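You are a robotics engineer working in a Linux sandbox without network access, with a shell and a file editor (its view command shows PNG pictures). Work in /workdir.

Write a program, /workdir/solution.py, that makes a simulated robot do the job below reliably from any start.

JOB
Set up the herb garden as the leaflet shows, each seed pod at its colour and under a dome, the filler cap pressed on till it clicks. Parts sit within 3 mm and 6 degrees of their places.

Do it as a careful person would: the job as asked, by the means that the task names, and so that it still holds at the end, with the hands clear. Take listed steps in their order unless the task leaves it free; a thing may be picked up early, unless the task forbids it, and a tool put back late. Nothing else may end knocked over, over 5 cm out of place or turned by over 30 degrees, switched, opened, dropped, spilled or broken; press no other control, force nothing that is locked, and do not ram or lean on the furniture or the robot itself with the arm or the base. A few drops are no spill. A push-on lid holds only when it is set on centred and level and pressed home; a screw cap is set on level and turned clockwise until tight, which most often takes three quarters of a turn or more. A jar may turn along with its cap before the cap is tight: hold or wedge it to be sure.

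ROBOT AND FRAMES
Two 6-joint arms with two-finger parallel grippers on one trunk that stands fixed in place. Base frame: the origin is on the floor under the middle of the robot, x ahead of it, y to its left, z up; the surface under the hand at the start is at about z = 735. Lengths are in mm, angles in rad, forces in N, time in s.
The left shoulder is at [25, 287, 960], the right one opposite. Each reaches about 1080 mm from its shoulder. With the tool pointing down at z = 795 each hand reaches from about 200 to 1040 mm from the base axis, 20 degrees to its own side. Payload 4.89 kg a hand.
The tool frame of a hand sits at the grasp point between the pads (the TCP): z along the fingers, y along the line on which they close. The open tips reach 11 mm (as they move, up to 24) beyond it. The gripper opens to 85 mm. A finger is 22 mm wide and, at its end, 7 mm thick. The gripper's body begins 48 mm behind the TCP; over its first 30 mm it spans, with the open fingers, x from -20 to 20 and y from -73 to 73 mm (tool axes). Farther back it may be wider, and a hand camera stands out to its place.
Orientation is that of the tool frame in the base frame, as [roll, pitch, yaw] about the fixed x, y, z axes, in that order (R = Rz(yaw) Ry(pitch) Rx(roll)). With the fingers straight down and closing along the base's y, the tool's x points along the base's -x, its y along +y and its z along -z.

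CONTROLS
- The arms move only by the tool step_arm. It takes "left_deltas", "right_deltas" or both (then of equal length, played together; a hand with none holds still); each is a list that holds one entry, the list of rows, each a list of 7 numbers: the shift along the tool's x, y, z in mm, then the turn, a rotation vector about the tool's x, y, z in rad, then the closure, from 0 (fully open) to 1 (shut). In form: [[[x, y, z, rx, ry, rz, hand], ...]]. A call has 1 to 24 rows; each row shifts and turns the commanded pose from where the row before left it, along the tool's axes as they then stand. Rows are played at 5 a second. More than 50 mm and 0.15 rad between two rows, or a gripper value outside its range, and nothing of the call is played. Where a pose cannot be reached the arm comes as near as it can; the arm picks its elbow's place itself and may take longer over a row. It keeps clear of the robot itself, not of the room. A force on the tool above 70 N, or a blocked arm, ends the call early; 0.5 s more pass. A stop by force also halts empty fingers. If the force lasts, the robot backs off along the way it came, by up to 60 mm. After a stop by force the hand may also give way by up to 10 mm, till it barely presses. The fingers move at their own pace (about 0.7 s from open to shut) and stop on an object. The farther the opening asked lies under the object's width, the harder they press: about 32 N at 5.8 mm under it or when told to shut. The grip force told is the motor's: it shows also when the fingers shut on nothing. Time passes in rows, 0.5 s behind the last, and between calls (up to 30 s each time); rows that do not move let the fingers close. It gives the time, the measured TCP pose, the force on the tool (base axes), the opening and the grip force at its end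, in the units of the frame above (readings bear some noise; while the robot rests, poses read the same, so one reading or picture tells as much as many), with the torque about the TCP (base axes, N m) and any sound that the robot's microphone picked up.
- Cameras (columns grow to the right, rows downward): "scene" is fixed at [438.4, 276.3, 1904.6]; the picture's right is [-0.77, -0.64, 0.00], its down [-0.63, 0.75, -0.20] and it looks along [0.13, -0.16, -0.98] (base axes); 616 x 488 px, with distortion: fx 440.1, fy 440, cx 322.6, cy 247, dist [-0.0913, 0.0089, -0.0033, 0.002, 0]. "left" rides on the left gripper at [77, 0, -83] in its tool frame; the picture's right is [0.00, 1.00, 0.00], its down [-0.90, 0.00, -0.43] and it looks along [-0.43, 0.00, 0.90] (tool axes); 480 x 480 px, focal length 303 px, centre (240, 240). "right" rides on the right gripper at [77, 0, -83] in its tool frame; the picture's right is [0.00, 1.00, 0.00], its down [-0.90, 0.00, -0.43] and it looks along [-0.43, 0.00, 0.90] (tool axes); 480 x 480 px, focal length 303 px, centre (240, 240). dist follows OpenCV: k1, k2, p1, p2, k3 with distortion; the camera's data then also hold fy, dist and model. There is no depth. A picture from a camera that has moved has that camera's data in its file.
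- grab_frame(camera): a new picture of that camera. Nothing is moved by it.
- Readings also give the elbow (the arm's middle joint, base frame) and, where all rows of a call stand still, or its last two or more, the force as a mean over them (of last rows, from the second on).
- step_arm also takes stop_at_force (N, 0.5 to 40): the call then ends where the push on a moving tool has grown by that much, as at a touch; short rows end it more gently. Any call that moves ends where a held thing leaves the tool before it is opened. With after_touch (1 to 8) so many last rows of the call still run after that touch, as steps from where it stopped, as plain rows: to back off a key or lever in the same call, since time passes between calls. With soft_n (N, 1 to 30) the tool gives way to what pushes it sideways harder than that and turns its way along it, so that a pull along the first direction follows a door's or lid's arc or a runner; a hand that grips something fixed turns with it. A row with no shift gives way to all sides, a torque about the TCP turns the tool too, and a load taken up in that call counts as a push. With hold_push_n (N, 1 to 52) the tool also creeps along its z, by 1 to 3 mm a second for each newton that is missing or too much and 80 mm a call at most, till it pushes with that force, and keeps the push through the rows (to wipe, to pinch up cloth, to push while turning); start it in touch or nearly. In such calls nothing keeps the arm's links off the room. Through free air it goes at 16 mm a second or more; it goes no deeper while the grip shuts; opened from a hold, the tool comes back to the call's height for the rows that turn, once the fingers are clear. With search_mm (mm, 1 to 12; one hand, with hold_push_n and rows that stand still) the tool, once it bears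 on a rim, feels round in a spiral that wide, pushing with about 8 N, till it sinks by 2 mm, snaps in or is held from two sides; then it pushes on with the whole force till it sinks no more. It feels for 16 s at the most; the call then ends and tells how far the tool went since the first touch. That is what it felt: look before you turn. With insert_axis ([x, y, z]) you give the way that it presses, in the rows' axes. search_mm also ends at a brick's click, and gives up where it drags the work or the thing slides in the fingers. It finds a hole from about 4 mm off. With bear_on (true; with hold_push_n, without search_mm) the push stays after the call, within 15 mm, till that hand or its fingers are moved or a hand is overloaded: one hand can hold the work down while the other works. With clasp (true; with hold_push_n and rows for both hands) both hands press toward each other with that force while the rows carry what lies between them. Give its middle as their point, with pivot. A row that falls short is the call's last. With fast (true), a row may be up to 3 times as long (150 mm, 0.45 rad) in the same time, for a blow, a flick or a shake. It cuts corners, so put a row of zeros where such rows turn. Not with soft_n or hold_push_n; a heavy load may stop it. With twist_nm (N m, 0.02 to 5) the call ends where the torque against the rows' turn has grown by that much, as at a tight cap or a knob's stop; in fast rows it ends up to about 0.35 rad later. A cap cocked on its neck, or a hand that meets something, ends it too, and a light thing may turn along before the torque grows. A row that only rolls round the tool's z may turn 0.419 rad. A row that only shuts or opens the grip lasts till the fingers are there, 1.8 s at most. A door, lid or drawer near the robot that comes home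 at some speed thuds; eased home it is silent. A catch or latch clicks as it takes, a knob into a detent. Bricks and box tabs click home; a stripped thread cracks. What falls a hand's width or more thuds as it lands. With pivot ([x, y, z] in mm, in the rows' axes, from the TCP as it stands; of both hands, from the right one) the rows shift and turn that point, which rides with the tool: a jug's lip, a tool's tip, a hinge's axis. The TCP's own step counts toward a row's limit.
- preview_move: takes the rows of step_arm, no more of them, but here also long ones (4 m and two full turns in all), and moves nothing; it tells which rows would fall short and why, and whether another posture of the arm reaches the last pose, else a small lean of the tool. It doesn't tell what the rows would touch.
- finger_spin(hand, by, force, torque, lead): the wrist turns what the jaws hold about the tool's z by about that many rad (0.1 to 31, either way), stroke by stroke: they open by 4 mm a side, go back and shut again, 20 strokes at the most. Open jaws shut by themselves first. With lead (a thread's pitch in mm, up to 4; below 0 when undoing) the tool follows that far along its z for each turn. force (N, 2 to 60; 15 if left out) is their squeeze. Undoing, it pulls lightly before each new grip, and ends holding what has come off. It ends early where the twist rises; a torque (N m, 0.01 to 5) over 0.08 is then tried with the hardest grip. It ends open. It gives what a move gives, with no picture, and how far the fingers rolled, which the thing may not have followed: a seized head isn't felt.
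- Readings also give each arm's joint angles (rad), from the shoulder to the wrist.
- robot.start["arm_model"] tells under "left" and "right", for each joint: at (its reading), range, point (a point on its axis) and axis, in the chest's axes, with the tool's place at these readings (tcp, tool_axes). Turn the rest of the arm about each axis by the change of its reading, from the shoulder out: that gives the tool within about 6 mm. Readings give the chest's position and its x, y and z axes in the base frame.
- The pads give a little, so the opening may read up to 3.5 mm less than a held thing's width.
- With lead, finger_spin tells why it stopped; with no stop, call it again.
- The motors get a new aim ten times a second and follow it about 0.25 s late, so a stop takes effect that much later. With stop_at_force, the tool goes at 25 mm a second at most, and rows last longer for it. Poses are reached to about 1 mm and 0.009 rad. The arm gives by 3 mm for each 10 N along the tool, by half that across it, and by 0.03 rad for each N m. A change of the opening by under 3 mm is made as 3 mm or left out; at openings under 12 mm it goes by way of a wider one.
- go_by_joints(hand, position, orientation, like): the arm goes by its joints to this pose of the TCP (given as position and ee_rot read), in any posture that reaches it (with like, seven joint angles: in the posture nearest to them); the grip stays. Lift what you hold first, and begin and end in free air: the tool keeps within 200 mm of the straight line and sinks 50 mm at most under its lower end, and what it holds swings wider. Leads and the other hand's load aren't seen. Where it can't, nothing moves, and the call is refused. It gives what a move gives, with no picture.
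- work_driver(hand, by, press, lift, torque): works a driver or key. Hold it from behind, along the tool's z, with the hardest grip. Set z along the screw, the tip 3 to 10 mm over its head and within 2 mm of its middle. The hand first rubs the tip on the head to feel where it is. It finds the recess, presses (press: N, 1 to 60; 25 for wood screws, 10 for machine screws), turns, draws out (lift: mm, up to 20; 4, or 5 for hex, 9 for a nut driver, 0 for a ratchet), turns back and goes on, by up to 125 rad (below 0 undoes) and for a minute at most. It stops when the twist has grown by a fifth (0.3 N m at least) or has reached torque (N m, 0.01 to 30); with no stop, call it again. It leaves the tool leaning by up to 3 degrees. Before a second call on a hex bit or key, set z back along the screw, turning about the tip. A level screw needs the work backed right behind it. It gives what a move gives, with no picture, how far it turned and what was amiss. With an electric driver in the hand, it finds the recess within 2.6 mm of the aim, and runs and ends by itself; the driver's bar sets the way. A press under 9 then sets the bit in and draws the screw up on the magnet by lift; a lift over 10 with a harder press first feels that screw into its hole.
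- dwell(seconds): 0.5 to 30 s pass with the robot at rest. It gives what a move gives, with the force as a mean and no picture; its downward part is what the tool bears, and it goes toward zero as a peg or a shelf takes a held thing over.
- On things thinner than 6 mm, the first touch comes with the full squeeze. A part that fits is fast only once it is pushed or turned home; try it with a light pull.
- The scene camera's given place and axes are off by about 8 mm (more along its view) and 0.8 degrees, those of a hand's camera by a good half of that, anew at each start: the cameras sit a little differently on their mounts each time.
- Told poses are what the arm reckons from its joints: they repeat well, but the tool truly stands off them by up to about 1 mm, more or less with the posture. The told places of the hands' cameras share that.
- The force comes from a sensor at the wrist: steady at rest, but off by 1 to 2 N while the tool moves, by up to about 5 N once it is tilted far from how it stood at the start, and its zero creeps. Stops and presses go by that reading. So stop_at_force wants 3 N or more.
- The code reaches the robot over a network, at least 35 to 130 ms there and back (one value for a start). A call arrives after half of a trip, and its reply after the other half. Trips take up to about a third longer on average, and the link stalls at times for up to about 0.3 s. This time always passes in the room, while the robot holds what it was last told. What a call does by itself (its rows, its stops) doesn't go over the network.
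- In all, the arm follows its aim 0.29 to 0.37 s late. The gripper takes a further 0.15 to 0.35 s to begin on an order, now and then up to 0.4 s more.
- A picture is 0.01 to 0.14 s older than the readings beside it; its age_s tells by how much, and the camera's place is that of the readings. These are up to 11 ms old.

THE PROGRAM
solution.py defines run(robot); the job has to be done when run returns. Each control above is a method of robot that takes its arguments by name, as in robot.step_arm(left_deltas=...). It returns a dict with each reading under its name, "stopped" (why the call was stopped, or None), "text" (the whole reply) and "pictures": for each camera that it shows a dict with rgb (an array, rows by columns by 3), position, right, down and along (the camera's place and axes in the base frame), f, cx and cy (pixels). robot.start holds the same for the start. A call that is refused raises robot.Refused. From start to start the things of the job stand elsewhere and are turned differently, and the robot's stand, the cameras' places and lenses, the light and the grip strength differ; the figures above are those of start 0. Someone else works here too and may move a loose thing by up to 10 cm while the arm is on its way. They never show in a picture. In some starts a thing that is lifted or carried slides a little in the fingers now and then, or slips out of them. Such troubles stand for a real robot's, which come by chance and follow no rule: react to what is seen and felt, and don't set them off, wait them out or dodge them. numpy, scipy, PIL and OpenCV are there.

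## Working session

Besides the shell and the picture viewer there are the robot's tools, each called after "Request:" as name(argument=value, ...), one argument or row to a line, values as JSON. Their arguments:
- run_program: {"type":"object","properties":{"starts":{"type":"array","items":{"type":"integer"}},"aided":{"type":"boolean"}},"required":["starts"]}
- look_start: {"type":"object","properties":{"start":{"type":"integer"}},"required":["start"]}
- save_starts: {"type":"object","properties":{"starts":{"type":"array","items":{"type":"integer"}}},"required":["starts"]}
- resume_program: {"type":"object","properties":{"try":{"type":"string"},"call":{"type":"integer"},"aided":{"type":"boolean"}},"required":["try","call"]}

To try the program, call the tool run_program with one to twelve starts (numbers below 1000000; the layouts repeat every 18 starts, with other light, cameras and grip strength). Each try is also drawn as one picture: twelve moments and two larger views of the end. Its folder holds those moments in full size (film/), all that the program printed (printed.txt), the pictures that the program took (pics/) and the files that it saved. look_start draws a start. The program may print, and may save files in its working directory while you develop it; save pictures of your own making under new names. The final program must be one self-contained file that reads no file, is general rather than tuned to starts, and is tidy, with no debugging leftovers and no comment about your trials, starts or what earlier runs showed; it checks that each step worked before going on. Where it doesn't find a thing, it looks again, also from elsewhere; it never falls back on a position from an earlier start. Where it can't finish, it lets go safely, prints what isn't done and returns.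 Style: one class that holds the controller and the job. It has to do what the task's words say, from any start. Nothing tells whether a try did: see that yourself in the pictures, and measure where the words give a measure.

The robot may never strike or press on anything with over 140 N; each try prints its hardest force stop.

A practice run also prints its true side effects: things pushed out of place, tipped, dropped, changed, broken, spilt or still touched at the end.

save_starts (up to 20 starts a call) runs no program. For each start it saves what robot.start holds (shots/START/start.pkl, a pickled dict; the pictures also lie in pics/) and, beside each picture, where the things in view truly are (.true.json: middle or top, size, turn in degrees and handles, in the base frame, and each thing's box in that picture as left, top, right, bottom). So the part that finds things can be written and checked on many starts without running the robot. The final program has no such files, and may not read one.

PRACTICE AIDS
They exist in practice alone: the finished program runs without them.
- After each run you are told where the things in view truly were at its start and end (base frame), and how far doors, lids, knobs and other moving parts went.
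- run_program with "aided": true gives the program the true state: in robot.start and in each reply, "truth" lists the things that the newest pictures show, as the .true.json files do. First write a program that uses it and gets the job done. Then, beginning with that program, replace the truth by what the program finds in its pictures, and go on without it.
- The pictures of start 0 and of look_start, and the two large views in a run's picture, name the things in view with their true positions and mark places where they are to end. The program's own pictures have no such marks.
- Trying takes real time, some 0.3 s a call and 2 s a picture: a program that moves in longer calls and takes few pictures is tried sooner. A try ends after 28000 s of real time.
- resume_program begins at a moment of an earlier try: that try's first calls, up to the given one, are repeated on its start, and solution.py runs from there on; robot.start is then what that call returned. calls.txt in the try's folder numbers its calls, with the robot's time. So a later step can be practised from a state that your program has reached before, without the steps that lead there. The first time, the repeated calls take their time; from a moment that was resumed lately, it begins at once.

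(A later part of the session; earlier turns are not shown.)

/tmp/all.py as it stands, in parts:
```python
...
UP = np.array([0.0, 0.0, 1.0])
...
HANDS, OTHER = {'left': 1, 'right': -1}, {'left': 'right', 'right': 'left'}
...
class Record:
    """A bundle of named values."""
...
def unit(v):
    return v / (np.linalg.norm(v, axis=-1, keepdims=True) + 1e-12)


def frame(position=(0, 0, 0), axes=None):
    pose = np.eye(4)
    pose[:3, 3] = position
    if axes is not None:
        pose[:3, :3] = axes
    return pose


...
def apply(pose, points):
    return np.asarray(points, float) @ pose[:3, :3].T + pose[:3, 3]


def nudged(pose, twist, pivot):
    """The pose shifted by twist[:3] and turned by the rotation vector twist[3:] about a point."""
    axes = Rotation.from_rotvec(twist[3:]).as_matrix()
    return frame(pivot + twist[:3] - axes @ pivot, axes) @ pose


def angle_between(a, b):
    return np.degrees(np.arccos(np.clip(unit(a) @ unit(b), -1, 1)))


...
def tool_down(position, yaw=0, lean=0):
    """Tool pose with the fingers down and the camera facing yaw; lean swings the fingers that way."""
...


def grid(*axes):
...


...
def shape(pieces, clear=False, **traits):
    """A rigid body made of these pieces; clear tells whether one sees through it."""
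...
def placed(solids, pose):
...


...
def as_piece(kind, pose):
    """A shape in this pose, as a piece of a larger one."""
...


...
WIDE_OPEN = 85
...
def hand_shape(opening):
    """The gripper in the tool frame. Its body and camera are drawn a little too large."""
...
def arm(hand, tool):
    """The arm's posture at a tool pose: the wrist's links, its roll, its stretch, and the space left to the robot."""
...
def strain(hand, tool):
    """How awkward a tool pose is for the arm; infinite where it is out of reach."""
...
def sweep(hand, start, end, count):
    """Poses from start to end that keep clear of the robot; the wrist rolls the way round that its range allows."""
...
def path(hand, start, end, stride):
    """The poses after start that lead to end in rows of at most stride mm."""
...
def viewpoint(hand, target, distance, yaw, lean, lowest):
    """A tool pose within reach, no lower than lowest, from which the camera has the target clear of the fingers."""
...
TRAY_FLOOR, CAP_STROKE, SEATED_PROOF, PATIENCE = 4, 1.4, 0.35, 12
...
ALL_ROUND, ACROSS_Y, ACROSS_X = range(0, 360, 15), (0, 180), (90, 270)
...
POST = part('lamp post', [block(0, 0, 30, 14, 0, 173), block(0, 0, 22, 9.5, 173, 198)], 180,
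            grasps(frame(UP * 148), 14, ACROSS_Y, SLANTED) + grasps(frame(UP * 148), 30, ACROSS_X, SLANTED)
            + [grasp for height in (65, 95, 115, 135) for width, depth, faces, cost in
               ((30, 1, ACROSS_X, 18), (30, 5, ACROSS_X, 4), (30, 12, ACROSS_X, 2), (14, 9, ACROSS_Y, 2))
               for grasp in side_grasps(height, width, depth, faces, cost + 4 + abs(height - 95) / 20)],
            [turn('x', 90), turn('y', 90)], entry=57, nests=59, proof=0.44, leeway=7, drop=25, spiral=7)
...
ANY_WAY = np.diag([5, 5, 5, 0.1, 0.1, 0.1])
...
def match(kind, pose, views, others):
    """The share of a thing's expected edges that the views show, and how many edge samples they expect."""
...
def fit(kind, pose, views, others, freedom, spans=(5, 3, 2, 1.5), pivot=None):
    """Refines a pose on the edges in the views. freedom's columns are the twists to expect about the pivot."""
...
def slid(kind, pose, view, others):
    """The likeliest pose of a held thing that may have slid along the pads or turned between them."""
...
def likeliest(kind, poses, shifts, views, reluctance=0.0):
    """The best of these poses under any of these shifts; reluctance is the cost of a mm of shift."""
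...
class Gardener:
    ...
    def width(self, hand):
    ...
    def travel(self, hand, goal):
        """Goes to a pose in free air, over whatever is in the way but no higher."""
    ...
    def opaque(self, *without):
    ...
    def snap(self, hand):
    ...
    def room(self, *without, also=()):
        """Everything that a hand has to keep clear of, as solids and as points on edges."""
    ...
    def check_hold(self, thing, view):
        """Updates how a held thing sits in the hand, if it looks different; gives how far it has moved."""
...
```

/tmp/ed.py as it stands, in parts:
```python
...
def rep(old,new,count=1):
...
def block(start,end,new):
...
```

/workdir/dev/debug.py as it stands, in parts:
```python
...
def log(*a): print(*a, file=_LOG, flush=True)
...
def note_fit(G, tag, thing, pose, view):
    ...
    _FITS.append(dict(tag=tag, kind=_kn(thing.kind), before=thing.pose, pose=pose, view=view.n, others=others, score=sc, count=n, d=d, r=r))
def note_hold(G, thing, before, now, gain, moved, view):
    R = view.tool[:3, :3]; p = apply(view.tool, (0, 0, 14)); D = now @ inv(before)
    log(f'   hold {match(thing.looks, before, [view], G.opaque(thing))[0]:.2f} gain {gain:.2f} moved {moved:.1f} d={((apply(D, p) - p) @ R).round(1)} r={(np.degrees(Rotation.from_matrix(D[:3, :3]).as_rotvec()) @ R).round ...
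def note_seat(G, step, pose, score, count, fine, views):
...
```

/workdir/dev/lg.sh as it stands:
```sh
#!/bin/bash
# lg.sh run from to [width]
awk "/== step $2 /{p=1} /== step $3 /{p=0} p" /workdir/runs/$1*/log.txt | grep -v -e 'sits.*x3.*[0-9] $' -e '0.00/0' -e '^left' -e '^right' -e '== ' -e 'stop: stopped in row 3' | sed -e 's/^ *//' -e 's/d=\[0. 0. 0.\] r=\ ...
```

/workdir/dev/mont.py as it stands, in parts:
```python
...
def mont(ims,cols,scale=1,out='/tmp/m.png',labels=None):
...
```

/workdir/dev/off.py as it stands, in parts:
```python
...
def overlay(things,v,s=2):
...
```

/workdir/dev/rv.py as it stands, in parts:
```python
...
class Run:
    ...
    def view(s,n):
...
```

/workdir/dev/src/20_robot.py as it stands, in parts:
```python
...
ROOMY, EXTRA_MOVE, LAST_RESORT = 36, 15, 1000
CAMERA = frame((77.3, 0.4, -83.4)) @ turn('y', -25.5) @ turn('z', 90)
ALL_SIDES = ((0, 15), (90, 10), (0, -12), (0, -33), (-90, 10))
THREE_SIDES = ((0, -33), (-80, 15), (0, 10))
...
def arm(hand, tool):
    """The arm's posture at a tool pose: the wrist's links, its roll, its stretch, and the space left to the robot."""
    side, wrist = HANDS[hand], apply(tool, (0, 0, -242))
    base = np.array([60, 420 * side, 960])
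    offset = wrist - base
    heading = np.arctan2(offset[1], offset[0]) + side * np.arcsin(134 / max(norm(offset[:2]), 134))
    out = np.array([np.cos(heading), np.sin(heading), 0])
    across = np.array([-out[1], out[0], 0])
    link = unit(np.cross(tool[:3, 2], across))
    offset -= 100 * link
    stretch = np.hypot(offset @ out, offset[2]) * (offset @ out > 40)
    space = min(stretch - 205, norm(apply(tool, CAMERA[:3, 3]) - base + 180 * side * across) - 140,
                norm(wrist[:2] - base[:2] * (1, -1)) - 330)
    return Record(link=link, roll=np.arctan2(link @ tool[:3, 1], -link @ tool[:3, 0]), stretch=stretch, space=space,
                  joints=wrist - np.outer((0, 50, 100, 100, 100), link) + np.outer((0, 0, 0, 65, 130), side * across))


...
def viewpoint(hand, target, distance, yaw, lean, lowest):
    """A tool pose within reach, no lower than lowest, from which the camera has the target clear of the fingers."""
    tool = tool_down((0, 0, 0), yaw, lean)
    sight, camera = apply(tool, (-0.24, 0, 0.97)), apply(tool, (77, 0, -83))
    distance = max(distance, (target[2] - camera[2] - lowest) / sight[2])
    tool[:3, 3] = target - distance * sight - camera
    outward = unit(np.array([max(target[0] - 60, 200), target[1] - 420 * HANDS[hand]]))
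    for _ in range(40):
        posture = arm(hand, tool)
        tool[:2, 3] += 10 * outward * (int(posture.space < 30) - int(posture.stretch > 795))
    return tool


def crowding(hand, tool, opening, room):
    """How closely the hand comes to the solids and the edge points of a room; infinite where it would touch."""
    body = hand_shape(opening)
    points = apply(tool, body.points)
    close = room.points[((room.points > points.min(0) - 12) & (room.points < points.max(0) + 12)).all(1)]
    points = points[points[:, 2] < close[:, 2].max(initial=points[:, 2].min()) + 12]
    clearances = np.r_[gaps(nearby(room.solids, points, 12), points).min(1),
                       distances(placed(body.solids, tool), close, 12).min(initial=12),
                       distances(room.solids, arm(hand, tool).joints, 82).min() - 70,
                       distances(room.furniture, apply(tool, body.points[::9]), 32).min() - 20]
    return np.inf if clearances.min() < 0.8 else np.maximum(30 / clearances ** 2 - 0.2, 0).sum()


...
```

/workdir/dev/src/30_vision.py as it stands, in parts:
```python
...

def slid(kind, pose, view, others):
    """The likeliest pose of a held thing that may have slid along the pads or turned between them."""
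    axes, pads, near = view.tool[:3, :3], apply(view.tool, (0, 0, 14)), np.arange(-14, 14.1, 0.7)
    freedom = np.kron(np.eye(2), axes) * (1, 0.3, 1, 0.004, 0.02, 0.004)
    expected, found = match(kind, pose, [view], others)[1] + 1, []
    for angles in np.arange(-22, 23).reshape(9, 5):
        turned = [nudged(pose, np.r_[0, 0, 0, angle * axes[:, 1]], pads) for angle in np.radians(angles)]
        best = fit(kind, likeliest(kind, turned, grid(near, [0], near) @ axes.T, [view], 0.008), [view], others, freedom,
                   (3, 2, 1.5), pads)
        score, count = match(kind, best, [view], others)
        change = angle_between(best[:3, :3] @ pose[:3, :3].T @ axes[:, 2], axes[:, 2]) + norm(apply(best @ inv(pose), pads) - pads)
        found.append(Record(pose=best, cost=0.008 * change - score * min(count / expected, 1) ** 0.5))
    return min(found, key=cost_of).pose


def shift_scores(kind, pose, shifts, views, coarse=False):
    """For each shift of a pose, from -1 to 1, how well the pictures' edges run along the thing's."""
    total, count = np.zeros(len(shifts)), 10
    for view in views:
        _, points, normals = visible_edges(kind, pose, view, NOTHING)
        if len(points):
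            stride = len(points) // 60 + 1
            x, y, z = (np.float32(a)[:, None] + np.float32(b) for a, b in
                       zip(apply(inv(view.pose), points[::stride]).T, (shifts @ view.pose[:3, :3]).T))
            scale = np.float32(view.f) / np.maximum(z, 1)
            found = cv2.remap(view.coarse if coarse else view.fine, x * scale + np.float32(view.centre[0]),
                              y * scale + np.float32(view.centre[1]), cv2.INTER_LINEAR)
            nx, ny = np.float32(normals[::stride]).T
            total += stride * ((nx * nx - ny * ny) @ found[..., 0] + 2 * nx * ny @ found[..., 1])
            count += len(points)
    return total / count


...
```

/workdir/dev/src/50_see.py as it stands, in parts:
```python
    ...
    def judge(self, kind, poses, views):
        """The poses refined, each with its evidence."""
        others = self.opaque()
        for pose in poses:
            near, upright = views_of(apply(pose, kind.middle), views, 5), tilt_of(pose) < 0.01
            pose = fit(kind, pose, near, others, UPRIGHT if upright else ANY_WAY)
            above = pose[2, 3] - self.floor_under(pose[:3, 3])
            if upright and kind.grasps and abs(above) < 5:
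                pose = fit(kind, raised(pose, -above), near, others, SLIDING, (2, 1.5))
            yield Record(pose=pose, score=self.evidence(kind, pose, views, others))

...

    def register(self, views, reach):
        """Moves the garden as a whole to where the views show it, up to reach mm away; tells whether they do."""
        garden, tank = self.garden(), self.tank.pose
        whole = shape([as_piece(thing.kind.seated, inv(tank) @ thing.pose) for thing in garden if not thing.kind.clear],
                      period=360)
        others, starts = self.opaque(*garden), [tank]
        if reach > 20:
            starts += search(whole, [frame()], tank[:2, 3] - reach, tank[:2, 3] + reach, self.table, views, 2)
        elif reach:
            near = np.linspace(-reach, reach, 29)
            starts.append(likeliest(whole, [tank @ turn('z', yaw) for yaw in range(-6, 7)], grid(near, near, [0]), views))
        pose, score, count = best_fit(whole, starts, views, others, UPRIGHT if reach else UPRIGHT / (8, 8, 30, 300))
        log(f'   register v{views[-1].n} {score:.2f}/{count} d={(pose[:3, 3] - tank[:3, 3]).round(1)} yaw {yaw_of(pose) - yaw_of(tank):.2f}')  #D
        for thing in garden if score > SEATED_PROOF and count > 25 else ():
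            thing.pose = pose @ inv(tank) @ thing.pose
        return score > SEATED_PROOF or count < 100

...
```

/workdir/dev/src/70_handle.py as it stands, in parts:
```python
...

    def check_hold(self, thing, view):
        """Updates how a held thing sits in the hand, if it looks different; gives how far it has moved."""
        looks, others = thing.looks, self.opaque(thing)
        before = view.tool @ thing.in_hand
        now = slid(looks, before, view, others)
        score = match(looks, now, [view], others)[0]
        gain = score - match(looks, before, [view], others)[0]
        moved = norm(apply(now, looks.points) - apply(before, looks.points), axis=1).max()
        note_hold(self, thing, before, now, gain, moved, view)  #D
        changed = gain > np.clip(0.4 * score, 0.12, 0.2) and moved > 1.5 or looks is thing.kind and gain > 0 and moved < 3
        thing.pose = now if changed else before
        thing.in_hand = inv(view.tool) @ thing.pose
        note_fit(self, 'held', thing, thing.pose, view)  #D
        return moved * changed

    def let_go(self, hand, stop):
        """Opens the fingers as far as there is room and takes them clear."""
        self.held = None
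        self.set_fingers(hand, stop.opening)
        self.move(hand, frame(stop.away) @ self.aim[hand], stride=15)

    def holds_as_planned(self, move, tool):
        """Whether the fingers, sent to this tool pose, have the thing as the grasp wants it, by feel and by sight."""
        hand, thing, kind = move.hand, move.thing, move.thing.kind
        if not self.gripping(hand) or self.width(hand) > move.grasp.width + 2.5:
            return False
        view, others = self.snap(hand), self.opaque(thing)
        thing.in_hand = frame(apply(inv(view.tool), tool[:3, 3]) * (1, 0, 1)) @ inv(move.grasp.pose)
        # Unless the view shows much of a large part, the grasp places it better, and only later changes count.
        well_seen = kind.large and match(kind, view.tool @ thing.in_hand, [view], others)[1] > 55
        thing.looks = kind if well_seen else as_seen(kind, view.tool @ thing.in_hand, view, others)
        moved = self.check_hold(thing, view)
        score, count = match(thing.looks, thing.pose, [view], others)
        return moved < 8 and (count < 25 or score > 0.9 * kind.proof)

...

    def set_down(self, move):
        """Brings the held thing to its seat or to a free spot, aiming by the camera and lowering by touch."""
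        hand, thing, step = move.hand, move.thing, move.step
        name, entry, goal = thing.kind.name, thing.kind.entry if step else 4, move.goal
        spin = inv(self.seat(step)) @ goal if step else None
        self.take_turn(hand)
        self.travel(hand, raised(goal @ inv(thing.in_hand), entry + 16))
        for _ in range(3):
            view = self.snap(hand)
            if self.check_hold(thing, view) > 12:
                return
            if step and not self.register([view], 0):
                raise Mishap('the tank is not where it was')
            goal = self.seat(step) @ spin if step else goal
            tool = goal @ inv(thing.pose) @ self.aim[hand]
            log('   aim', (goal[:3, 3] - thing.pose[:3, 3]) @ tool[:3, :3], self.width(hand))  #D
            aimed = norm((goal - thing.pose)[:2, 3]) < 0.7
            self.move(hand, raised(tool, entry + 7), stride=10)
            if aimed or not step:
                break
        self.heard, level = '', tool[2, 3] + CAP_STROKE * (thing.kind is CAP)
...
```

```bash
cd /workdir/dev && ./lg.sh 019_start27 18 20 130 | grep -v 'seed pod'; echo; ./lg.sh 019_start32 17 18 130;  ./lg.sh 019_start26 14 16 130
```

```text
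plan lamp post(491.3,451.6,767.8 y137.2 t95.6) left c44 (21,16) w30 o39/46 lean 55/54
register v120 0.61/3552 d=[ 0.9 -0.8 0.6] yaw 0.15
plan lamp post(491.3,451.6,767.8 y137.2 t95.6) left c44 (21,16) w30 o39/46 lean 55/54
confirm#131 lamp post v121 0.85/61 d=[-0.1 1. -1.2] r=[ 0.1 -0.2 -0.1]
grip True 30.0 41.5 [ 1.3 -3.3 2. ]
hold 0.88 gain -0.00 moved 0.0 d=[ 0. 0. -0.] r=[ 0. 0. -0.]
held#132 lamp post v122 0.63/35 
hold 0.52 gain 0.16 moved 5.2 d=[1. 0.3 3.9] r=[-0.1 -0.9 0.1]
held#133 lamp post v123 0.49/35 
register v123 0.53/143 d=[-0.2 0.2 -0. ] yaw 0.00
aim [57.89 -0.31 44.06] 30.0
hold 0.34 gain 0.22 moved 15.2 d=[-12.1 0.1 0.5] r=[-0. -2.2 0. ]
held#134 lamp post v124 0.52/35 
plan lamp post(694.4,54.2,828.7 y96.4 t2.3) left c30 (16,15) w30 o46/46 lean 54/52
hold 0.54 gain 0.13 moved 1.5 d=[-0.8 0.1 -1. ] r=[-0. -0.1 -0. ]
held#135 lamp post v125 0.46/35 
register v125 0.36/189 d=[ 0.2 -0.2 -0. ] yaw 0.00
aim [56.53 0.02 45.25] 30.0
hold 0.47 gain 0.17 moved 2.5 d=[-1.8 0.1 -1.2] r=[ 0. -0.4 -0. ]
held#136 lamp post v126 0.48/35 
register v126 0.38/195 d=[ 0. -0. -0.] yaw 0.00
aim [55.44 -0.04 43.59] 30.0
touch 54.7 [0.7 0. ] [-3. -0.6 -0.4] 30.0 41.3
touch 51.8 [-0.3 0.2] [-2.9 -0.5 0.3] 30.0 41.2
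touch 51.8 [-0.1 0. ] [-2.7 -0.2 0.7] 30.0 41.2
search [-5.1 -5.9 6.8] [1.4, 5.6, -0.9]
touch 50.9 [0.5 0.2] [-3.1 -0.5 3.2] 30.0 41.4
touch 51.1 [0.1 1.9] [-3.4 -0.9 0.3] 30.0 41.2
MISHAP the lamp post did not go down into its place
plan lamp post(681.7,53.1,831.1 y96.5 t0.7) left c28 (14,15) w30 o46/46 lean 51/52
register v129 0.71/3413 d=[-0.8 0.4 -0.4] yaw -0.11
plan lamp post(504.9,483.1,969.5 y96.4 t0.9) left c30 (15,15) w30 o46/46 lean 51/52
hold 0.28 gain 0.55 moved 11.2 d=[-5.6 0.1 -5.1] r=[-0.1 5.2 0.1]
held#155 lamp post v130 0.63/33 
register v130 0.34/187 d=[ 0.3 -0.3 0. ] yaw 0.00
MISHAP the tank is not where it was
plan lamp post(673.8,52.5,832.6 y96.0 t5.3) PARK(450.0,139.0,742.0 y0.0 t90.0) left c68 (14,6) w30 o46/46 lean 52/33
register v133 0.72/3394 d=[-0. 0.2 -0.3] yaw -0.01
plan lamp post(496.6,481.1,977.2 y96.1 t5.6) PARK(450.0,139.0,742.0 y0.0 t90.0) left c70 (16,6) w30 o46/46 lean 51/33
hold 0.24 gain 0.49 moved 8.1 d=[ 1.4 -0. -0.3] r=[-0. 4.2 0. ]
held#174 lamp post v134 0.51/33 
aim [-15.39 1.18 23.05] 30.0
touch -1.1 [ 0.9 -0.8] [-1. 2. 2.7] 30.0 41.3
LOST lamp post (450.0,139.0,742.0 y0.0 t90.0)
found lamp post (449.7,141.2,741.2 y0.4 t89.1) 0.59
plan lamp post(449.7,141.2,741.2 y0.4 t89.1) left c36 (15,11) w30 o46/46 lean 44/45
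confirm#175 lamp post v140 0.70/100 d=[ 0.1 -0.5 0.1] r=[-0.2 0. 0.2]
grip True 30.5 34.4 [0.8 2.5 1.7]
hold 0.65 gain 0.07 moved 4.8 d=[ 3.4 -0.1 0.4] r=[-0. -1.9 0. ]
held#176 lamp post v141 0.65/62 
hold 0.54 gain 0.14 moved 3.1 d=[1.5 0.1 2. ] r=[-0. -0.7 0. ]
held#177 lamp post v142 0.54/62 
register v142 0.45/123 d=[ 0. -0.6 -0. ] yaw 0.00
aim [50.41 -0.98 51.1 ] 30.5
hold 0.53 gain 0.11 moved 3.7 d=[-0.1 0. 2.8] r=[-0.1 0.9 0.1]
held#178 lamp post v143 0.53/62 
register v143 0.47/122 d=[ 0.2 -0.1 0. ] yaw 0.00
aim [45.05 0.67 45.1 ] 30.5
hold 0.56 gain 0.17 moved 5.3 d=[-1.6 0. 3.8] r=[-0.1 1.1 0.1]
held#179 lamp post v144 0.56/62 
register v144 0.49/121 d=[0.9 0.5 0.1] yaw 0.00
aim [45.42 -0.57 45.71] 30.5
touch 54.8 [-0.1 -0. ] [-2.8 -0.9 -1. ] 30.5 34.0
touch 54.3 [ 0. -0.1] [-2.1 0. -0.1] 30.0 34.0
search [-6.2 -0.9 9.2] [4.3, 1.5, -0.8]
touch 1.8 [0.2 0. ] [-5.3 0.3 -0.2] 30.0 33.8
sits#180 lamp post 18 v145x1 0.54/105 d=[-0.6 3.5 0. ] y-0.4 t0.0 
plan lamp hood(737.7,-253.9,739.5 y-85.0 t0.0) right c4 (3,1) w33 o49/49 lean 0/0
register v148 0.71/3599 d=[3.2 1.8 0. ] yaw -0.35
plan lamp hood(737.7,-253.9,739.5 y-85.0 t0.0) right c4 (3,1) w33 o49/49 lean 0/0
confirm#200 lamp hood v149 0.12/264 d=[ 8. 5.3 -0. ] r=[-0. 0. -0.3]
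LOST lamp hood (737.7,-253.9,739.5 y-85.0 t0.0)
MISHAP the lamp hood is not where it was
review tray 0.84 0.84 [0.1 0.1]
found lamp hood (713.5,-236.4,739.5 y-85.8 t0.0) 0.78
plan lamp hood(713.5,-236.4,739.5 y-85.8 t0.0) right c4 (3,1) w33 o49/49 lean 0/0
confirm#201 lamp hood v155 0.80/269 d=[ 0.1 -0. -0. ] r=[-0. 0. -0.1]
grip True 32.4 40.7 [ 0.2 -0.4 0.2]
hold 0.72 gain 0.13 moved 1.9 d=[-0.2 0. 1.1] r=[-0. 0.8 0. ]
held#202 lamp hood v156 0.84/71 
hold 0.72 gain 0.02 moved 0.5 d=[ 0.1 0. -0.3] r=[ 0.1 0.1 -0. ]
held#203 lamp hood v157 0.74/81 
register v157 0.71/431 d=[-0.1 0.1 0. ] yaw 0.00
aim [-0.51 0.58 42.3 ] 32.4
hold 0.73 gain -0.02 moved 0.1 d=[-0. 0. 0.] r=[ 0. -0. -0.]
held#204 lamp hood v158 0.73/81 
register v158 0.70/466 d=[0.1 0.1 0. ] yaw 0.00
aim [ 0.64 0.46 31.77] 32.4
touch -1.1 [0.9 0.2] [ 0.1 -0.8 0.9] 32.4 41.8
square 0.41934421679355505
sits#205 lamp hood 19 v159x1 0.57/271 d=[-0.6 -1.6 0. ] y0.0 t0.0 
register v162 0.53/2228 d=[-0.1 -0. -1.4] yaw 0.01
sits#221 dome 15 v162x3 0.34/15 d=[ 2.4 -0.3 0. ] y0.0 t0.0 BAD
END calls 504 real=1552 cpu=119

plan dome(352.7,-231.0,739.0 y0.3 t0.0) right c3 (2,1) w43 o59/59 lean 0/0
confirm#116 dome v134 0.56/60 d=[ 1.7 -1.5 -0. ] r=[0. 0. 1.2] TRUE d=[-1.5 -0.5 -0. ] t0
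grip True 42.8 16.4 [ 0. -0.6 0.5]
hold 0.65 gain 0.11 moved 1.2 d=[ 0.2 0. -0.1] r=[-0. -2.6 -0. ]
held#117 dome v135 0.25/60 TRUE d=[-1.6 -0.6 -0. ] t0
hold 0.43 gain 0.06 moved 1.0 d=[ 0.1 0. -0.1] r=[ 0. -2. -0.]
held#118 dome v136 0.36/60 TRUE d=[-1.8 -0. -4.1] t0
register v136 0.52/504 d=[-0. -0.3 -0. ] yaw 0.00
aim [-0.15 -1.16 28.97] 42.8
hold 0.46 gain 0.08 moved 4.3 d=[-2. 0.3 -1.9] r=[-0. 4. -0.]
held#119 dome v137 0.37/60 TRUE d=[-1.7 -0.8 -3.6] t0
register v137 0.49/453 d=[ 0. -0. -0.1] yaw 0.00
aim [-0.3 0.22 18.55] 42.8
touch 8.2 [0.2 0.7] [-0.4 -0.4 0.6] 42.8 16.2
touch 7.2 [ 0.4 -0.2] [-0.5 -0.1 -0.3] 42.8 16.1
search [-2.5 -5.3 6.3] [-2.0, 3.0, -3.7]
touch -6.9 [0.2 0. ] [-0.8 -3. 0.2] 42.8 16.3
sits#120 dome 17 v138x1 0.54/36 d=[-0.1 -2.6 -0. ] y-0.0 t0.0 
plan dome(328.4,-120.7,734.5 y1.8 t0.0) right c3 (2,1) w43 o59/59 lean 0/0
confirm#94 dome v99 0.66/41 d=[-0.9 0.4 0. ] r=[-0. 0. -0.7] TRUE d=[ 1.4 -0.5 -4.5] t0
grip True 43.9 26.1 [ 0.4 -1.4 0.2]
hold 0.83 gain -0.02 moved 0.9 d=[-0.1 -0. -0.1] r=[-0. 1.7 0. ]
held#95 dome v100 0.60/41 TRUE d=[ 1.4 -0.2 -4.5] t0
hold 0.59 gain 0.03 moved 1.7 d=[ 0.3 0. -0.6] r=[ 0. 2. -0.]
held#96 dome v101 0.57/60 TRUE d=[ 1.1 -0.5 -4.9] t0
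register v101 0.73/679 d=[-0.1 -0.3 -0.1] yaw 0.00
aim [ 0.97 0.05 26.24] 43.9
hold 0.54 gain 0.04 moved 1.3 d=[ 0.6 0. -0.4] r=[0. 1.1 0. ]
held#97 dome v102 0.52/60 TRUE d=[ 1.7 -0.7 -4.9] t0
register v102 0.72/667 d=[-0.2 0.1 0.1] yaw -0.00
aim [-0.61 0.01 19.19] 43.9
hold 0.56 gain 0.04 moved 1.4 d=[ 0.5 0. -0.6] r=[ 0. 1. -0.]
held#98 dome v103 0.54/60 TRUE d=[ 1. -0.4 -4.7] t0
register v103 0.72/649 d=[-0. 0. 0.2] yaw 0.00
aim [ 0.1 0.73 19.22] 43.9
touch -4.9 [-0.3 0.3] [ 0.7 -1. 0.2] 43.9 26.0
sits#99 dome 14 v104x1 0.65/35 d=[ 0.5 -0.2 0. ] y-0.0 t0.0 
plan dome(334.2,-227.3,733.3 y-0.3 t0.0) right c5 (3,1) w43 o59/59 lean 12/12
confirm#100 dome v105 0.68/42 d=[-0.6 1.5 -0.1] r=[ 0.1 0. -0.6] TRUE d=[ 2. -0.2 -5.4] t0
grip True 43.9 23.0 [-0.1 -1.2 -0.1]
hold 0.84 gain -0.02 moved 1.0 d=[ 0. 0. -0.1] r=[0. 1.8 0. ]
held#101 dome v106 0.60/42 TRUE d=[ 2. -0.1 -5.4] t0
hold 0.50 gain 0.07 moved 2.2 d=[ 1.3 0.1 -1.1] r=[-0. 1. -0.]
held#102 dome v107 0.47/60 TRUE d=[ 2.2 -0.5 -5.2] t0
register v107 0.68/621 d=[ 0. 0. -0.1] yaw 0.00
aim [-5.54 -0.53 26.84] 43.9
touch -6.1 [ 0. -0.1] [ 0.5 -1.8 0. ] 44.5 23.5
sits#103 dome 15 v108x1 0.64/37 d=[0.1 0.3 0. ] y-0.0 t0.0 
```

View /workdir/runs/019_start27/film.png

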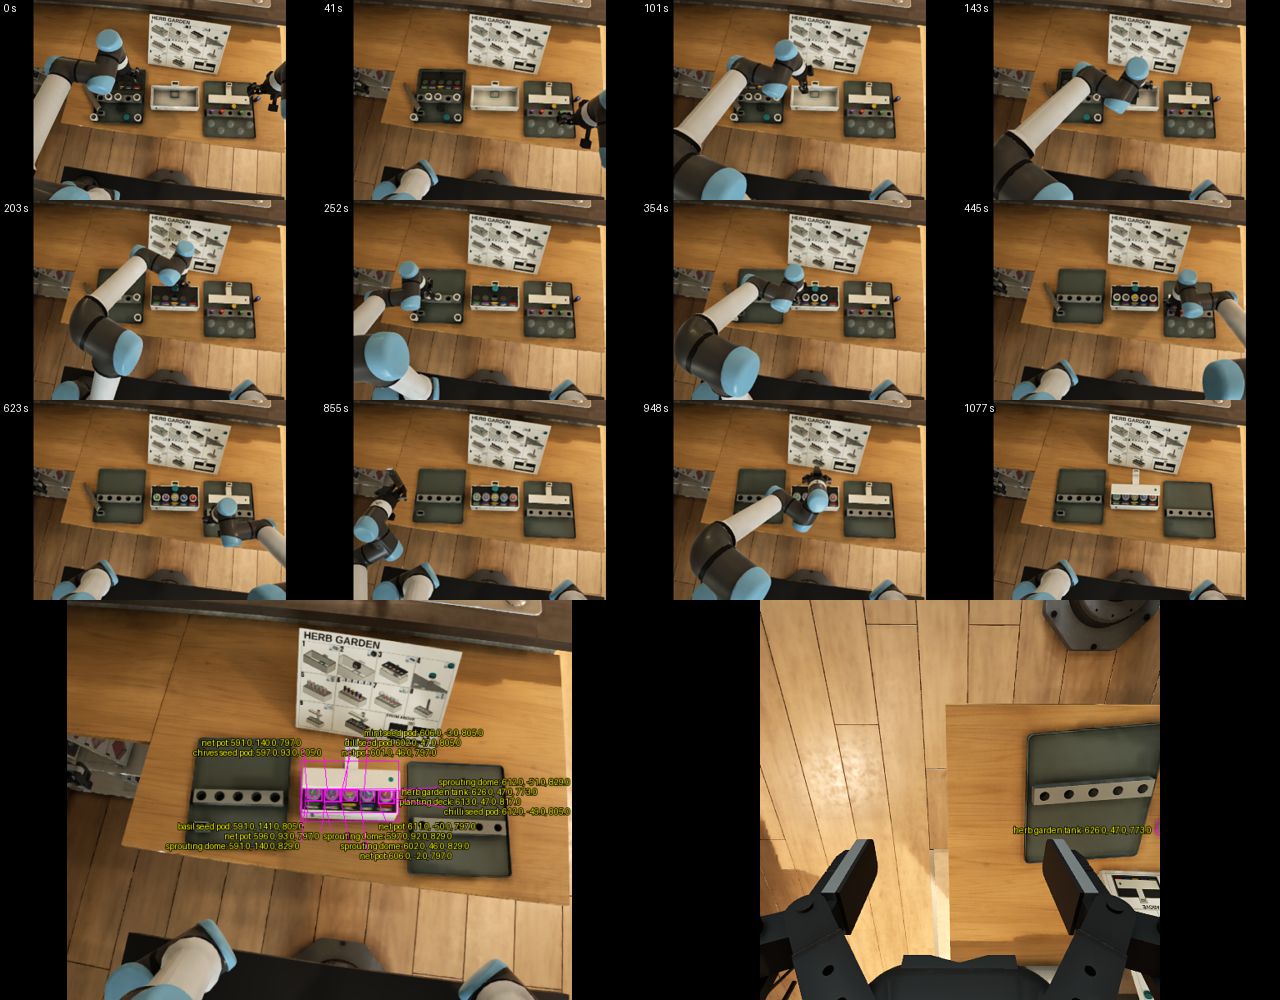

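```bash
cd /workdir/dev && cat > /tmp/b.py <<'EOF'
import sys; sys.path.insert(0,'/workdir/dev')
from ck import *
R=Run('019_start27')
ims=[]
for i in (132,133,134,155,174,179):
    f=R.fits[i]; v=R.view(f['view']); ims.append(cv2.resize(overlay([(POST,f['pose'])],v)[0:960,0:960],(500,500),interpolation=cv2.INTER_AREA))
mont(ims,3)
EOF
python /tmp/b.py
```

```text
(no output)
```

View /tmp/m.png

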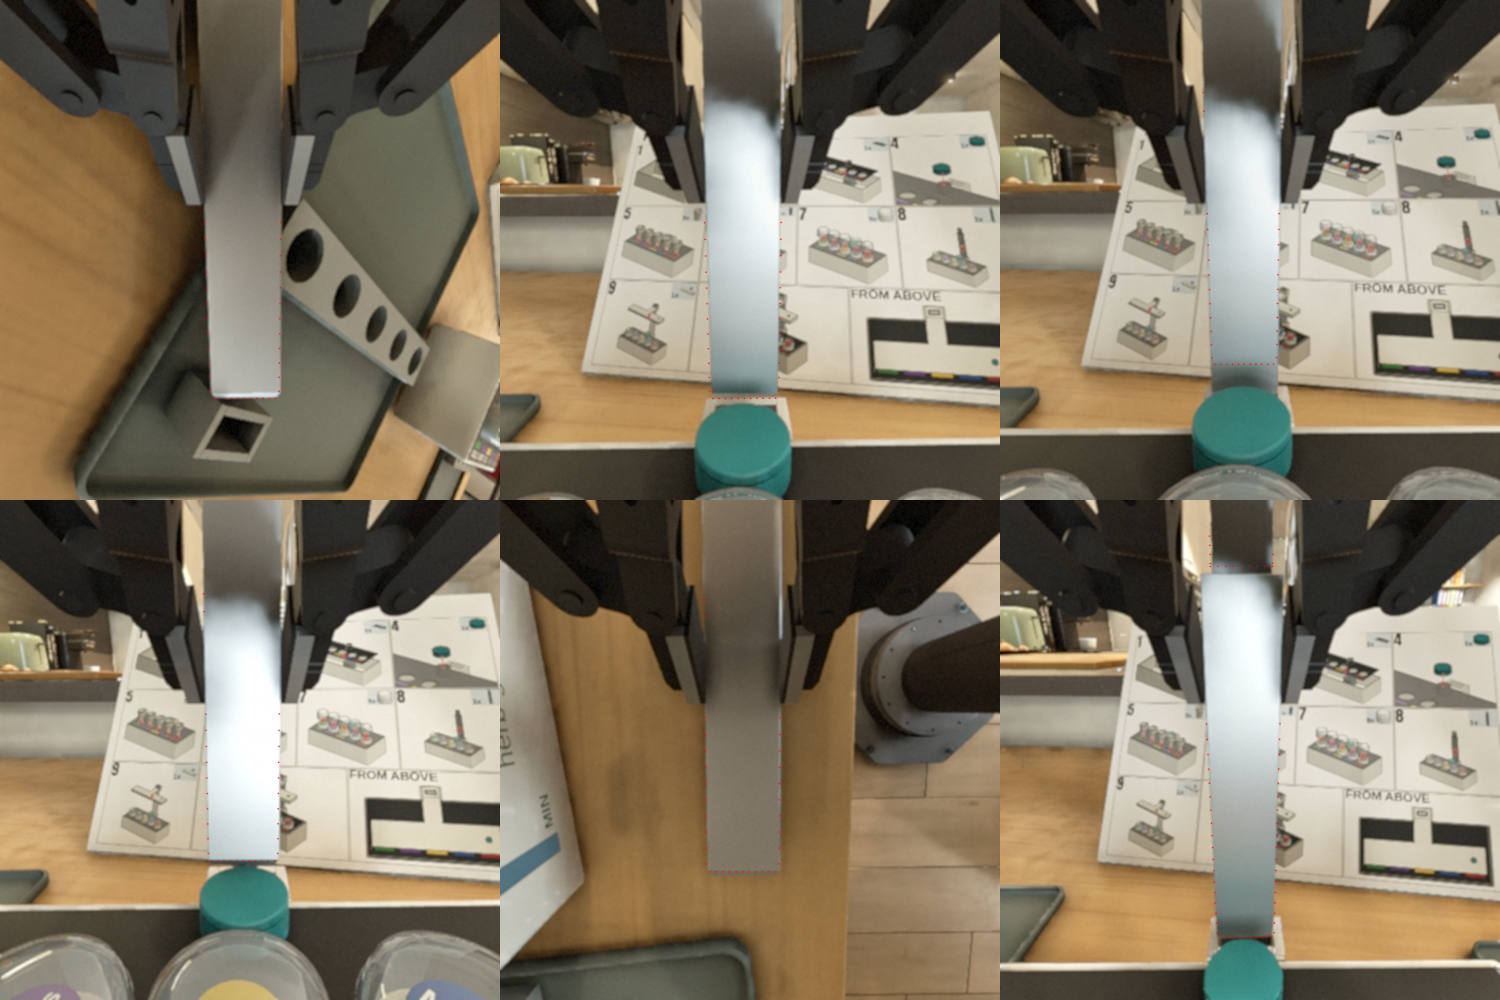

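```bash
cd /workdir/dev && for f in ../runs/01[4589]*/log.txt; do awk -v f=$(basename $(dirname $f)) '/ hold /{h=$0; g=$4; m=$6} /held#.*lamp post/{if (g>0.12 && m>2.5) print f, h, $5}' $f; done | sed 's/  */ /g' | cut -c1-120
```

```text
014_start16 hold 0.49 gain 0.22 moved 3.0 d=[0.4 0. 1.6] r=[-0.3 0.7 0. ] 0.71/84
014_start17 hold 0.49 gain 0.29 moved 4.5 d=[ 0.4 0.2 -0.4] r=[-0.2 1.5 0. ] 0.78/98
015_start15 hold 0.64 gain 0.21 moved 3.8 d=[-2.9 0.2 -2. ] r=[ 0. -0.2 0.1] 0.85/29
015_start15 hold 0.74 gain 0.16 moved 7.5 d=[ 2. 0.1 -2.4] r=[ 0. -3. -0.] 0.74/37
015_start15 hold 0.61 gain 0.14 moved 3.5 d=[ 1.4 -0.1 -0.2] r=[-0. -1.6 0. ] 0.61/37
015_start19 hold 0.47 gain 0.13 moved 3.8 d=[-1.4 -0.1 3.4] r=[-0. 0.3 -0. ] 0.47/97
015_start21 hold 0.50 gain 0.26 moved 4.8 d=[-1.9 0.2 -0.3] r=[-0. 2.5 0.1] 0.76/37
015_start22 hold 0.56 gain 0.17 moved 7.5 d=[ 6.4 0.2 -1.7] r=[-0. -1.9 0.1] 0.56/58
015_start22 hold 0.56 gain 0.15 moved 5.0 d=[ 4.8 0. -0.8] r=[-0. -0.2 0.2] 0.56/61
015_start22 hold 0.35 gain 0.32 moved 8.2 d=[ 5.6 -0.2 -1. ] r=[ 0.2 -3. -0.3] 0.67/63
015_start22 hold 0.44 gain 0.26 moved 2.7 d=[ 1.3 -0.1 0.9] r=[ 0.2 -0.9 -0.3] 0.69/62
015_start22 hold 0.57 gain 0.13 moved 3.2 d=[-1.5 0.2 1.4] r=[ 0.1 1.2 -0.1] 0.57/62
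015_start22 hold 0.52 gain 0.21 moved 6.7 d=[-3.3 -0.1 1.7] r=[-0.2 3.1 0.3] 0.73/67
015_start29 hold 0.51 gain 0.27 moved 2.6 d=[-0.9 -0.1 -1. ] r=[ 0.1 -1.1 -0.1] 0.78/35
018_start17 hold 0.41 gain 0.28 moved 3.3 d=[-0.9 -0. 1.6] r=[ 0.2 -0.7 0. ] 0.69/77
018_start17 hold 0.23 gain 0.54 moved 8.2 d=[0.9 0. 1.5] r=[0. 2.6 0. ] 0.77/99
018_start18 hold 0.44 gain 0.19 moved 2.9 d=[ 2. -0.2 2.1] r=[ 0.1 -0. -0.1] 0.63/35
018_start18 hold 0.44 gain 0.27 moved 9.8 d=[2. 0. 5.7] r=[ 0. 2.9 -0. ] 0.71/37
018_start18 hold 0.51 gain 0.21 moved 9.3 d=[ 2.9 -0. 6.4] r=[ 0. 2.1 -0. ] 0.71/39
018_start18 hold 0.49 gain 0.20 moved 3.0 d=[-1.4 -0. -0.7] r=[ 0. -1. -0.] 0.49/39
018_start18 hold 0.43 gain 0.21 moved 9.3 d=[-5.8 -0. -3.2] r=[ 0. -2.2 -0. ] 0.64/37
018_start18 hold 0.38 gain 0.31 moved 7.4 d=[ 5. -0.1 4.4] r=[0. 1.1 0. ] 0.68/39
018_start23 hold 0.63 gain 0.17 moved 5.0 d=[0.5 0.2 0.1] r=[ 0.1 1.6 -0.1] 0.63/88
018_start23 hold 0.59 gain 0.15 moved 5.0 d=[-2.1 0.2 3. ] r=[ 0.1 2.2 -0.1] 0.59/88
018_start26 hold 0.49 gain 0.22 moved 4.2 d=[1.8 0.1 3.4] r=[-0. -0.9 0. ] 0.72/103
018_start26 hold 0.41 gain 0.23 moved 2.6 d=[-1.5 -0.2 1.4] r=[0.4 0.8 0. ] 0.63/86
018_start26 hold 0.35 gain 0.39 moved 3.3 d=[2. 0.2 1.5] r=[-0.2 -1.3 0. ] 0.74/99
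018_start26 hold 0.45 gain 0.14 moved 13.9 d=[ 2.8 -0.3 13.5] r=[-0.1 0.2 -0. ] 0.45/93
018_start26 hold 0.42 gain 0.14 moved 14.0 d=[ 2.3 -0.2 13.7] r=[-0.1 -0.4 -0. ] 0.42/93
018_start39 hold 0.65 gain 0.15 moved 3.6 d=[-0.8 0.2 0.7] r=[ 0.2 -0.9 -0.1] 0.65/56
018_start39 hold 0.56 gain 0.32 moved 12.7 d=[0.1 0.1 1.6] r=[ 0.1 -4. -0. ] 0.88/56
018_start39 hold 0.59 gain 0.20 moved 5.3 d=[0.6 0. 0.3] r=[ 0.1 1.7 -0.1] 0.59/46
018_start39 hold 0.65 gain 0.17 moved 6.0 d=[ 3.2 0.3 -3.6] r=[ 0.2 -1.9 -0.1] 0.65/46
019_start26 hold 0.57 gain 0.13 moved 4.5 d=[ 0.8 -0.1 0.7] r=[-0. -1.9 -0. ] 0.57/99
019_start27 hold 0.52 gain 0.16 moved 5.2 d=[1. 0.3 3.9] r=[-0.1 -0.9 0.1] 0.49/35
019_start27 hold 0.34 gain 0.22 moved 15.2 d=[-12.1 0.1 0.5] r=[-0. -2.2 0. ] 0.52/35
019_start27 hold 0.28 gain 0.55 moved 11.2 d=[-5.6 0.1 -5.1] r=[-0.1 5.2 0.1] 0.63/33
019_start27 hold 0.24 gain 0.49 moved 8.1 d=[ 1.4 -0. -0.3] r=[-0. 4.2 0. ] 0.51/33
019_start27 hold 0.54 gain 0.14 moved 3.1 d=[1.5 0.1 2. ] r=[-0. -0.7 0. ] 0.54/62
019_start27 hold 0.56 gain 0.17 moved 5.3 d=[-1.6 0. 3.8] r=[-0.1 1.1 0.1] 0.56/62
019_start31 hold 0.37 gain 0.34 moved 3.4 d=[ 0.5 -0.3 0.5] r=[ 0.4 -1.3 -0. ] 0.70/85
019_start32 hold 0.45 gain 0.34 moved 4.0 d=[-0.1 0.1 3.6] r=[-0.1 0.6 0. ] 0.79/102
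019_start37 hold 0.43 gain 0.32 moved 2.7 d=[-0.7 -0.1 2.2] r=[ 0.5 0.1 -0. ] 0.74/85
```

```bash
cd /workdir/dev && cat > /tmp/e.py <<'EOF'
import sys; sys.path.insert(0,'/workdir/dev')
from ed import *
rep("if upright and kind.grasps and abs(above) < 5:","if upright and kind.grasps and -10 < above < 5:")
rep('''    base = np.array([60, 420 * side, 960])
    offset = wrist - base
''','''    base = SHOULDER * (1, side, 1)
    offset = wrist - base
''')
rep('''CAMERA = frame((77.3''','''SHOULDER = np.array([60, 420, 960])
CAMERA = frame((77.3''')
rep('''def crowding(hand, tool, opening, room):''','''def footprint(hand, tool):
    """Points along an arm and its hand, seen from above."""
    corners = np.vstack([SHOULDER * (1, HANDS[hand], 1), arm(hand, tool).joints[::-1], (tool @ CAMERA)[:3, 3], tool[:3, 3]])
    return np.linspace(corners[:-1, :2], corners[1:, :2], 10).reshape(-1, 2)


def side_viewpoint(holder, tool, target, lowest):
    """Where the free hand, clear of the other arm, sees a target across that one's line of sight; None if nowhere."""
    hand, taken, found = OTHER[holder], footprint(holder, tool), [Record(pose=None, cost=60)]
    for yaw, lean, distance in grid(ALL_ROUND, (20, 35, 50), (360, 440)):
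        pose = viewpoint(hand, target, distance, yaw, lean, lowest)
        sight, own_sight = (target - (each @ CAMERA)[:3, 3] for each in (pose, tool))
        clear = norm(footprint(hand, pose)[:, None] - taken, axis=2).min() > 160
        if clear and angle_between(sight, pose[:3, :3] @ CLEAR_SIGHT) < 8:
            alike = abs(unit(sight) @ unit(own_sight)) - abs(unit(sight) @ tool[:3, 1])
            found.append(Record(pose=pose, cost=strain(hand, pose) + 30 * alike + norm(sight) / 15))
    return min(found, key=cost_of).pose


def crowding(hand, tool, opening, room):''')
rep("sight, camera = apply(tool, (-0.24, 0, 0.97)), apply(tool, (77, 0, -83))","sight, camera = apply(tool, CLEAR_SIGHT), apply(tool, CAMERA[:3, 3])")
rep('''ALL_SIDES = (''','''CLEAR_SIGHT = np.array([-0.24, 0, 0.97])
ALL_SIDES = (''')
block('def slid(','def shift_scores','''def slid(kind, pose, views, others):
    """The likeliest pose of a held thing that may have slid or turned between the pads; the first view is its hand's."""
    axes, pads, near = views[0].tool[:3, :3], apply(views[0].tool, (0, 0, 14)), np.arange(-14, 14.1, 0.7)
    freedom = np.kron(np.eye(2), axes) * (1, 0.3, 1, 0.004, 0.02, 0.004)
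    expected, found = match(kind, pose, views, others)[1] + 1, []
    for angles in np.arange(-22, 23).reshape(9, 5):
        turned = [nudged(pose, np.r_[0, 0, 0, angle * axes[:, 1]], pads) for angle in np.radians(angles)]
        start = likeliest(kind, turned, grid(near, [0], near) @ axes.T, views, 0.008)
        best = fit(kind, start, views, others, freedom, (3, 2, 1.5), pads)
        score, count = match(kind, best, views, others)
        motion = best @ inv(pose)
        change = angle_between(motion[:3, :3] @ axes[:, 2], axes[:, 2]) + norm(apply(motion, pads) - pads)
        found.append(Record(pose=best, cost=0.008 * change - score * min(count / expected, 1) ** 0.5))
    return min(found, key=cost_of).pose


''')
rep('''    def register(self, views, reach):
        """Moves the garden as a whole to where the views show it, up to reach mm away; tells whether they do."""
        garden, tank = self.garden(), self.tank.pose
        whole = shape([as_piece(thing.kind.seated, inv(tank) @ thing.pose) for thing in garden if not thing.kind.clear],
                      period=360)
''','''    def assembly(self):
        """The garden as one shape, in the tank's frame."""
        return shape([as_piece(thing.kind.seated, inv(self.tank.pose) @ thing.pose)
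                      for thing in self.garden() if not thing.kind.clear], period=360)

    def side_view(self, holder):
        """A picture by the free hand, with its camera shifted so that it shows the garden where the other knows it."""
        view, tank = self.snap(OTHER[holder]), self.tank.pose
        view.fingers = np.vstack([view.fingers, placed(hand_shape(round(self.width(holder))).solids, self.aim[holder])])
        seen = fit(self.assembly(), tank, [view], self.opaque(*self.garden()), ANY_WAY[:, :3] / 4)
        log('   side', view.n, (seen - tank)[:3, 3].round(1), np.array(match(self.assembly(), seen, [view], self.opaque(*self.garden()))))  #D
        view.pose = tank @ inv(seen) @ view.pose
        return view

    def register(self, views, reach):
        """Moves the garden as a whole to where the views show it, up to reach mm away; tells whether they do."""
        garden, tank, whole = self.garden(), self.tank.pose, self.assembly()
''')
rep("return score > SEATED_PROOF or count < 100","return score > SEATED_PROOF or count < 250")
block('    def check_hold(','    def let_go','''    def check_hold(self, thing, views):
        """Updates how a held thing sits in the hand, if it looks different; gives how far it has moved."""
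        looks, others, tool = thing.kind if len(views) > 1 else thing.looks, self.opaque(thing), views[0].tool
        before = tool @ thing.in_hand
        now = slid(looks, before, views, others)
        score = match(looks, now, views, others)[0]
        gain = score - match(looks, before, views, others)[0]
        moved = norm(apply(now, looks.points) - apply(before, looks.points), axis=1).max()
        note_hold(self, thing, before, now, gain, moved, views[0], score)  #D
        refined = looks is thing.kind and gain > 0 and moved < 3 * len(views)
        changed = refined or gain > np.clip(0.4 * score, 0.12, 0.2) / len(views) and moved > 1.5
        thing.pose = now if changed else before
        thing.in_hand = inv(tool) @ thing.pose
        for view in views: note_fit(self, 'held', thing, thing.pose, view)  #D
        return moved * changed

''')
rep("moved = self.check_hold(thing, view)","moved = self.check_hold(thing, [view])")
rep('''        for _ in range(3):
            view = self.snap(hand)
            if self.check_hold(thing, view) > 12:
                return
            if step and not self.register([view], 0):
''','''        watched = step and thing.kind is POST and self.watch(hand, thing.pose[:3, 3])
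        for _ in range(3):
            views = [self.snap(hand), *([self.side_view(hand)] if watched else [])]
            if self.check_hold(thing, views) > 12:
                return
            if step and not self.register(views[:1], 0):
''')
rep('''    def set_down(self, move):''','''    def watch(self, holder, target):
        """Brings the free hand's camera to where it sees a target from the side; tells whether there is room."""
        tool = side_viewpoint(holder, self.aim[holder], target, self.table + 255)
        if tool is not None:
            self.opening[OTHER[holder]] = WIDE_OPEN
            self.travel(OTHER[holder], tool)
        return tool is not None

    def set_down(self, move):''')
rep("def note_hold(G, thing, before, now, gain, moved, view):","def note_hold(G, thing, before, now, gain, moved, view, score):")
rep("{match(thing.looks, before, [view], G.opaque(thing))[0]:.2f}","{score - gain:.2f}")
EOF
python /tmp/e.py; cat > /tmp/b.py <<'EOF'
import sys; sys.path.insert(0,'/workdir/dev')
from ck import *
for d in sorted(glob.glob('/workdir/runs/01[589]_start*')):
    name=d.split('/')[-1]; R=Run(name)
    H=[f for f in R.fits if f['kind']=='lamp post' and f['tag']=='held']
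    if not H: continue
    v=R.view(H[-1]['view']); t=time.time(); tg=H[-1]['pose'][:3,3]
    p=side_viewpoint(v.hand,v.tool,tg,990)
    if p is None: print(name,v.hand,'none',tg.round(),v.tool[:3,2].round(2)); continue
    s=tg-(p@CAMERA)[:3,3]; h=OTHER[v.hand]
    rest=tool_down((430,560*HANDS[h],735+440)); tk=footprint(v.hand,v.tool)
    gap=min(norm(footprint(h,q)[:,None]-tk,axis=2).min() for q in sweep(h,rest,p,20))
    print(name,v.hand,tg.round(),'lean',round(angle_between(v.tool[:3,2],-UP)),'d',round(norm(s)),'ang',round(angle_between(s,tg-v.pose[:3,3])),'clos',round(abs(unit(s)@v.tool[:3,1]),2),'strain',round(strain(h,p)),'gap',round(gap),f'{time.time()-t:.1f}s')
EOF
python /tmp/b.py
```

```text
015_start15 right [495. -54. 828.] lean 54 d 360 ang 89 clos 0.82 strain 13 gap 216 0.4s
015_start19 left [691. -66. 818.] lean 1 d 378 ang 71 clos 0.83 strain 13 gap 165 0.3s
015_start21 right [492.   0. 818.] lean 56 d 360 ang 88 clos 0.59 strain 6 gap 173 0.3s
015_start22 left [678.  35. 820.] lean 56 d 374 ang 83 clos 0.87 strain 14 gap 230 0.3s
015_start24 left [669.  36. 818.] lean 1 d 377 ang 71 clos 0.84 strain 14 gap 226 0.3s
015_start28 left [472. -21. 818.] lean 11 d 378 ang 70 clos 0.77 strain 15 gap 202 0.3s
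015_start29 left [541. 140. 826.] lean 43 d 360 ang 83 clos 0.87 strain 14 gap 216 0.4s
018_start17 left [774.  26. 818.] lean 2 d 378 ang 68 clos 0.87 strain 14 gap 225 0.3s
018_start18 left [671.  80. 811.] lean 47 d 393 ang 91 clos 0.81 strain 13 gap 252 0.4s
018_start20 left [841.  81. 828.] lean 0 d 360 ang 65 clos 0.9 strain 13 gap 210 0.3s
018_start23 left [870.  33. 820.] lean 46 d 374 ang 68 clos 0.9 strain 14 gap 224 0.4s
018_start25 left [420. -57. 818.] lean 45 d 379 ang 84 clos 0.79 strain 15 gap 233 0.4s
018_start26 left [287. 160. 821.] lean 1 d 354 ang 68 clos 0.87 strain 14 gap 199 0.4s
018_start30 left [783.  36. 827.] lean 46 d 360 ang 83 clos 0.86 strain 14 gap 216 0.4s
018_start34 left [355.  79. 818.] lean 0 d 377 ang 70 clos 0.85 strain 14 gap 224 0.4s
018_start39 right [494.  -3. 819.] lean 45 d 377 ang 79 clos 0.82 strain 13 gap 147 0.4s
019_start26 left [432. 128. 818.] lean 2 d 378 ang 70 clos 0.88 strain 13 gap 228 0.4s
019_start27 left [683.  52. 818.] lean 45 d 377 ang 84 clos 0.82 strain 15 gap 234 0.4s
019_start31 left [650.  33. 818.] lean 0 d 377 ang 70 clos 0.86 strain 14 gap 224 0.4s
019_start32 left [523.  87. 818.] lean 0 d 378 ang 70 clos 0.85 strain 14 gap 224 0.4s
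019_start33 right [494. -54. 819.] lean 45 d 376 ang 81 clos 0.82 strain 13 gap 208 0.4s
019_start36 left [671.  78. 827.] lean 45 d 360 ang 91 clos 0.82 strain 13 gap 219 0.4s
019_start37 left [690. -70. 819.] lean 0 d 377 ang 71 clos 0.83 strain 13 gap 169 0.4s
019_start38 left [843.  80. 828.] lean 2 d 360 ang 65 clos 0.9 strain 13 gap 210 0.4s
```

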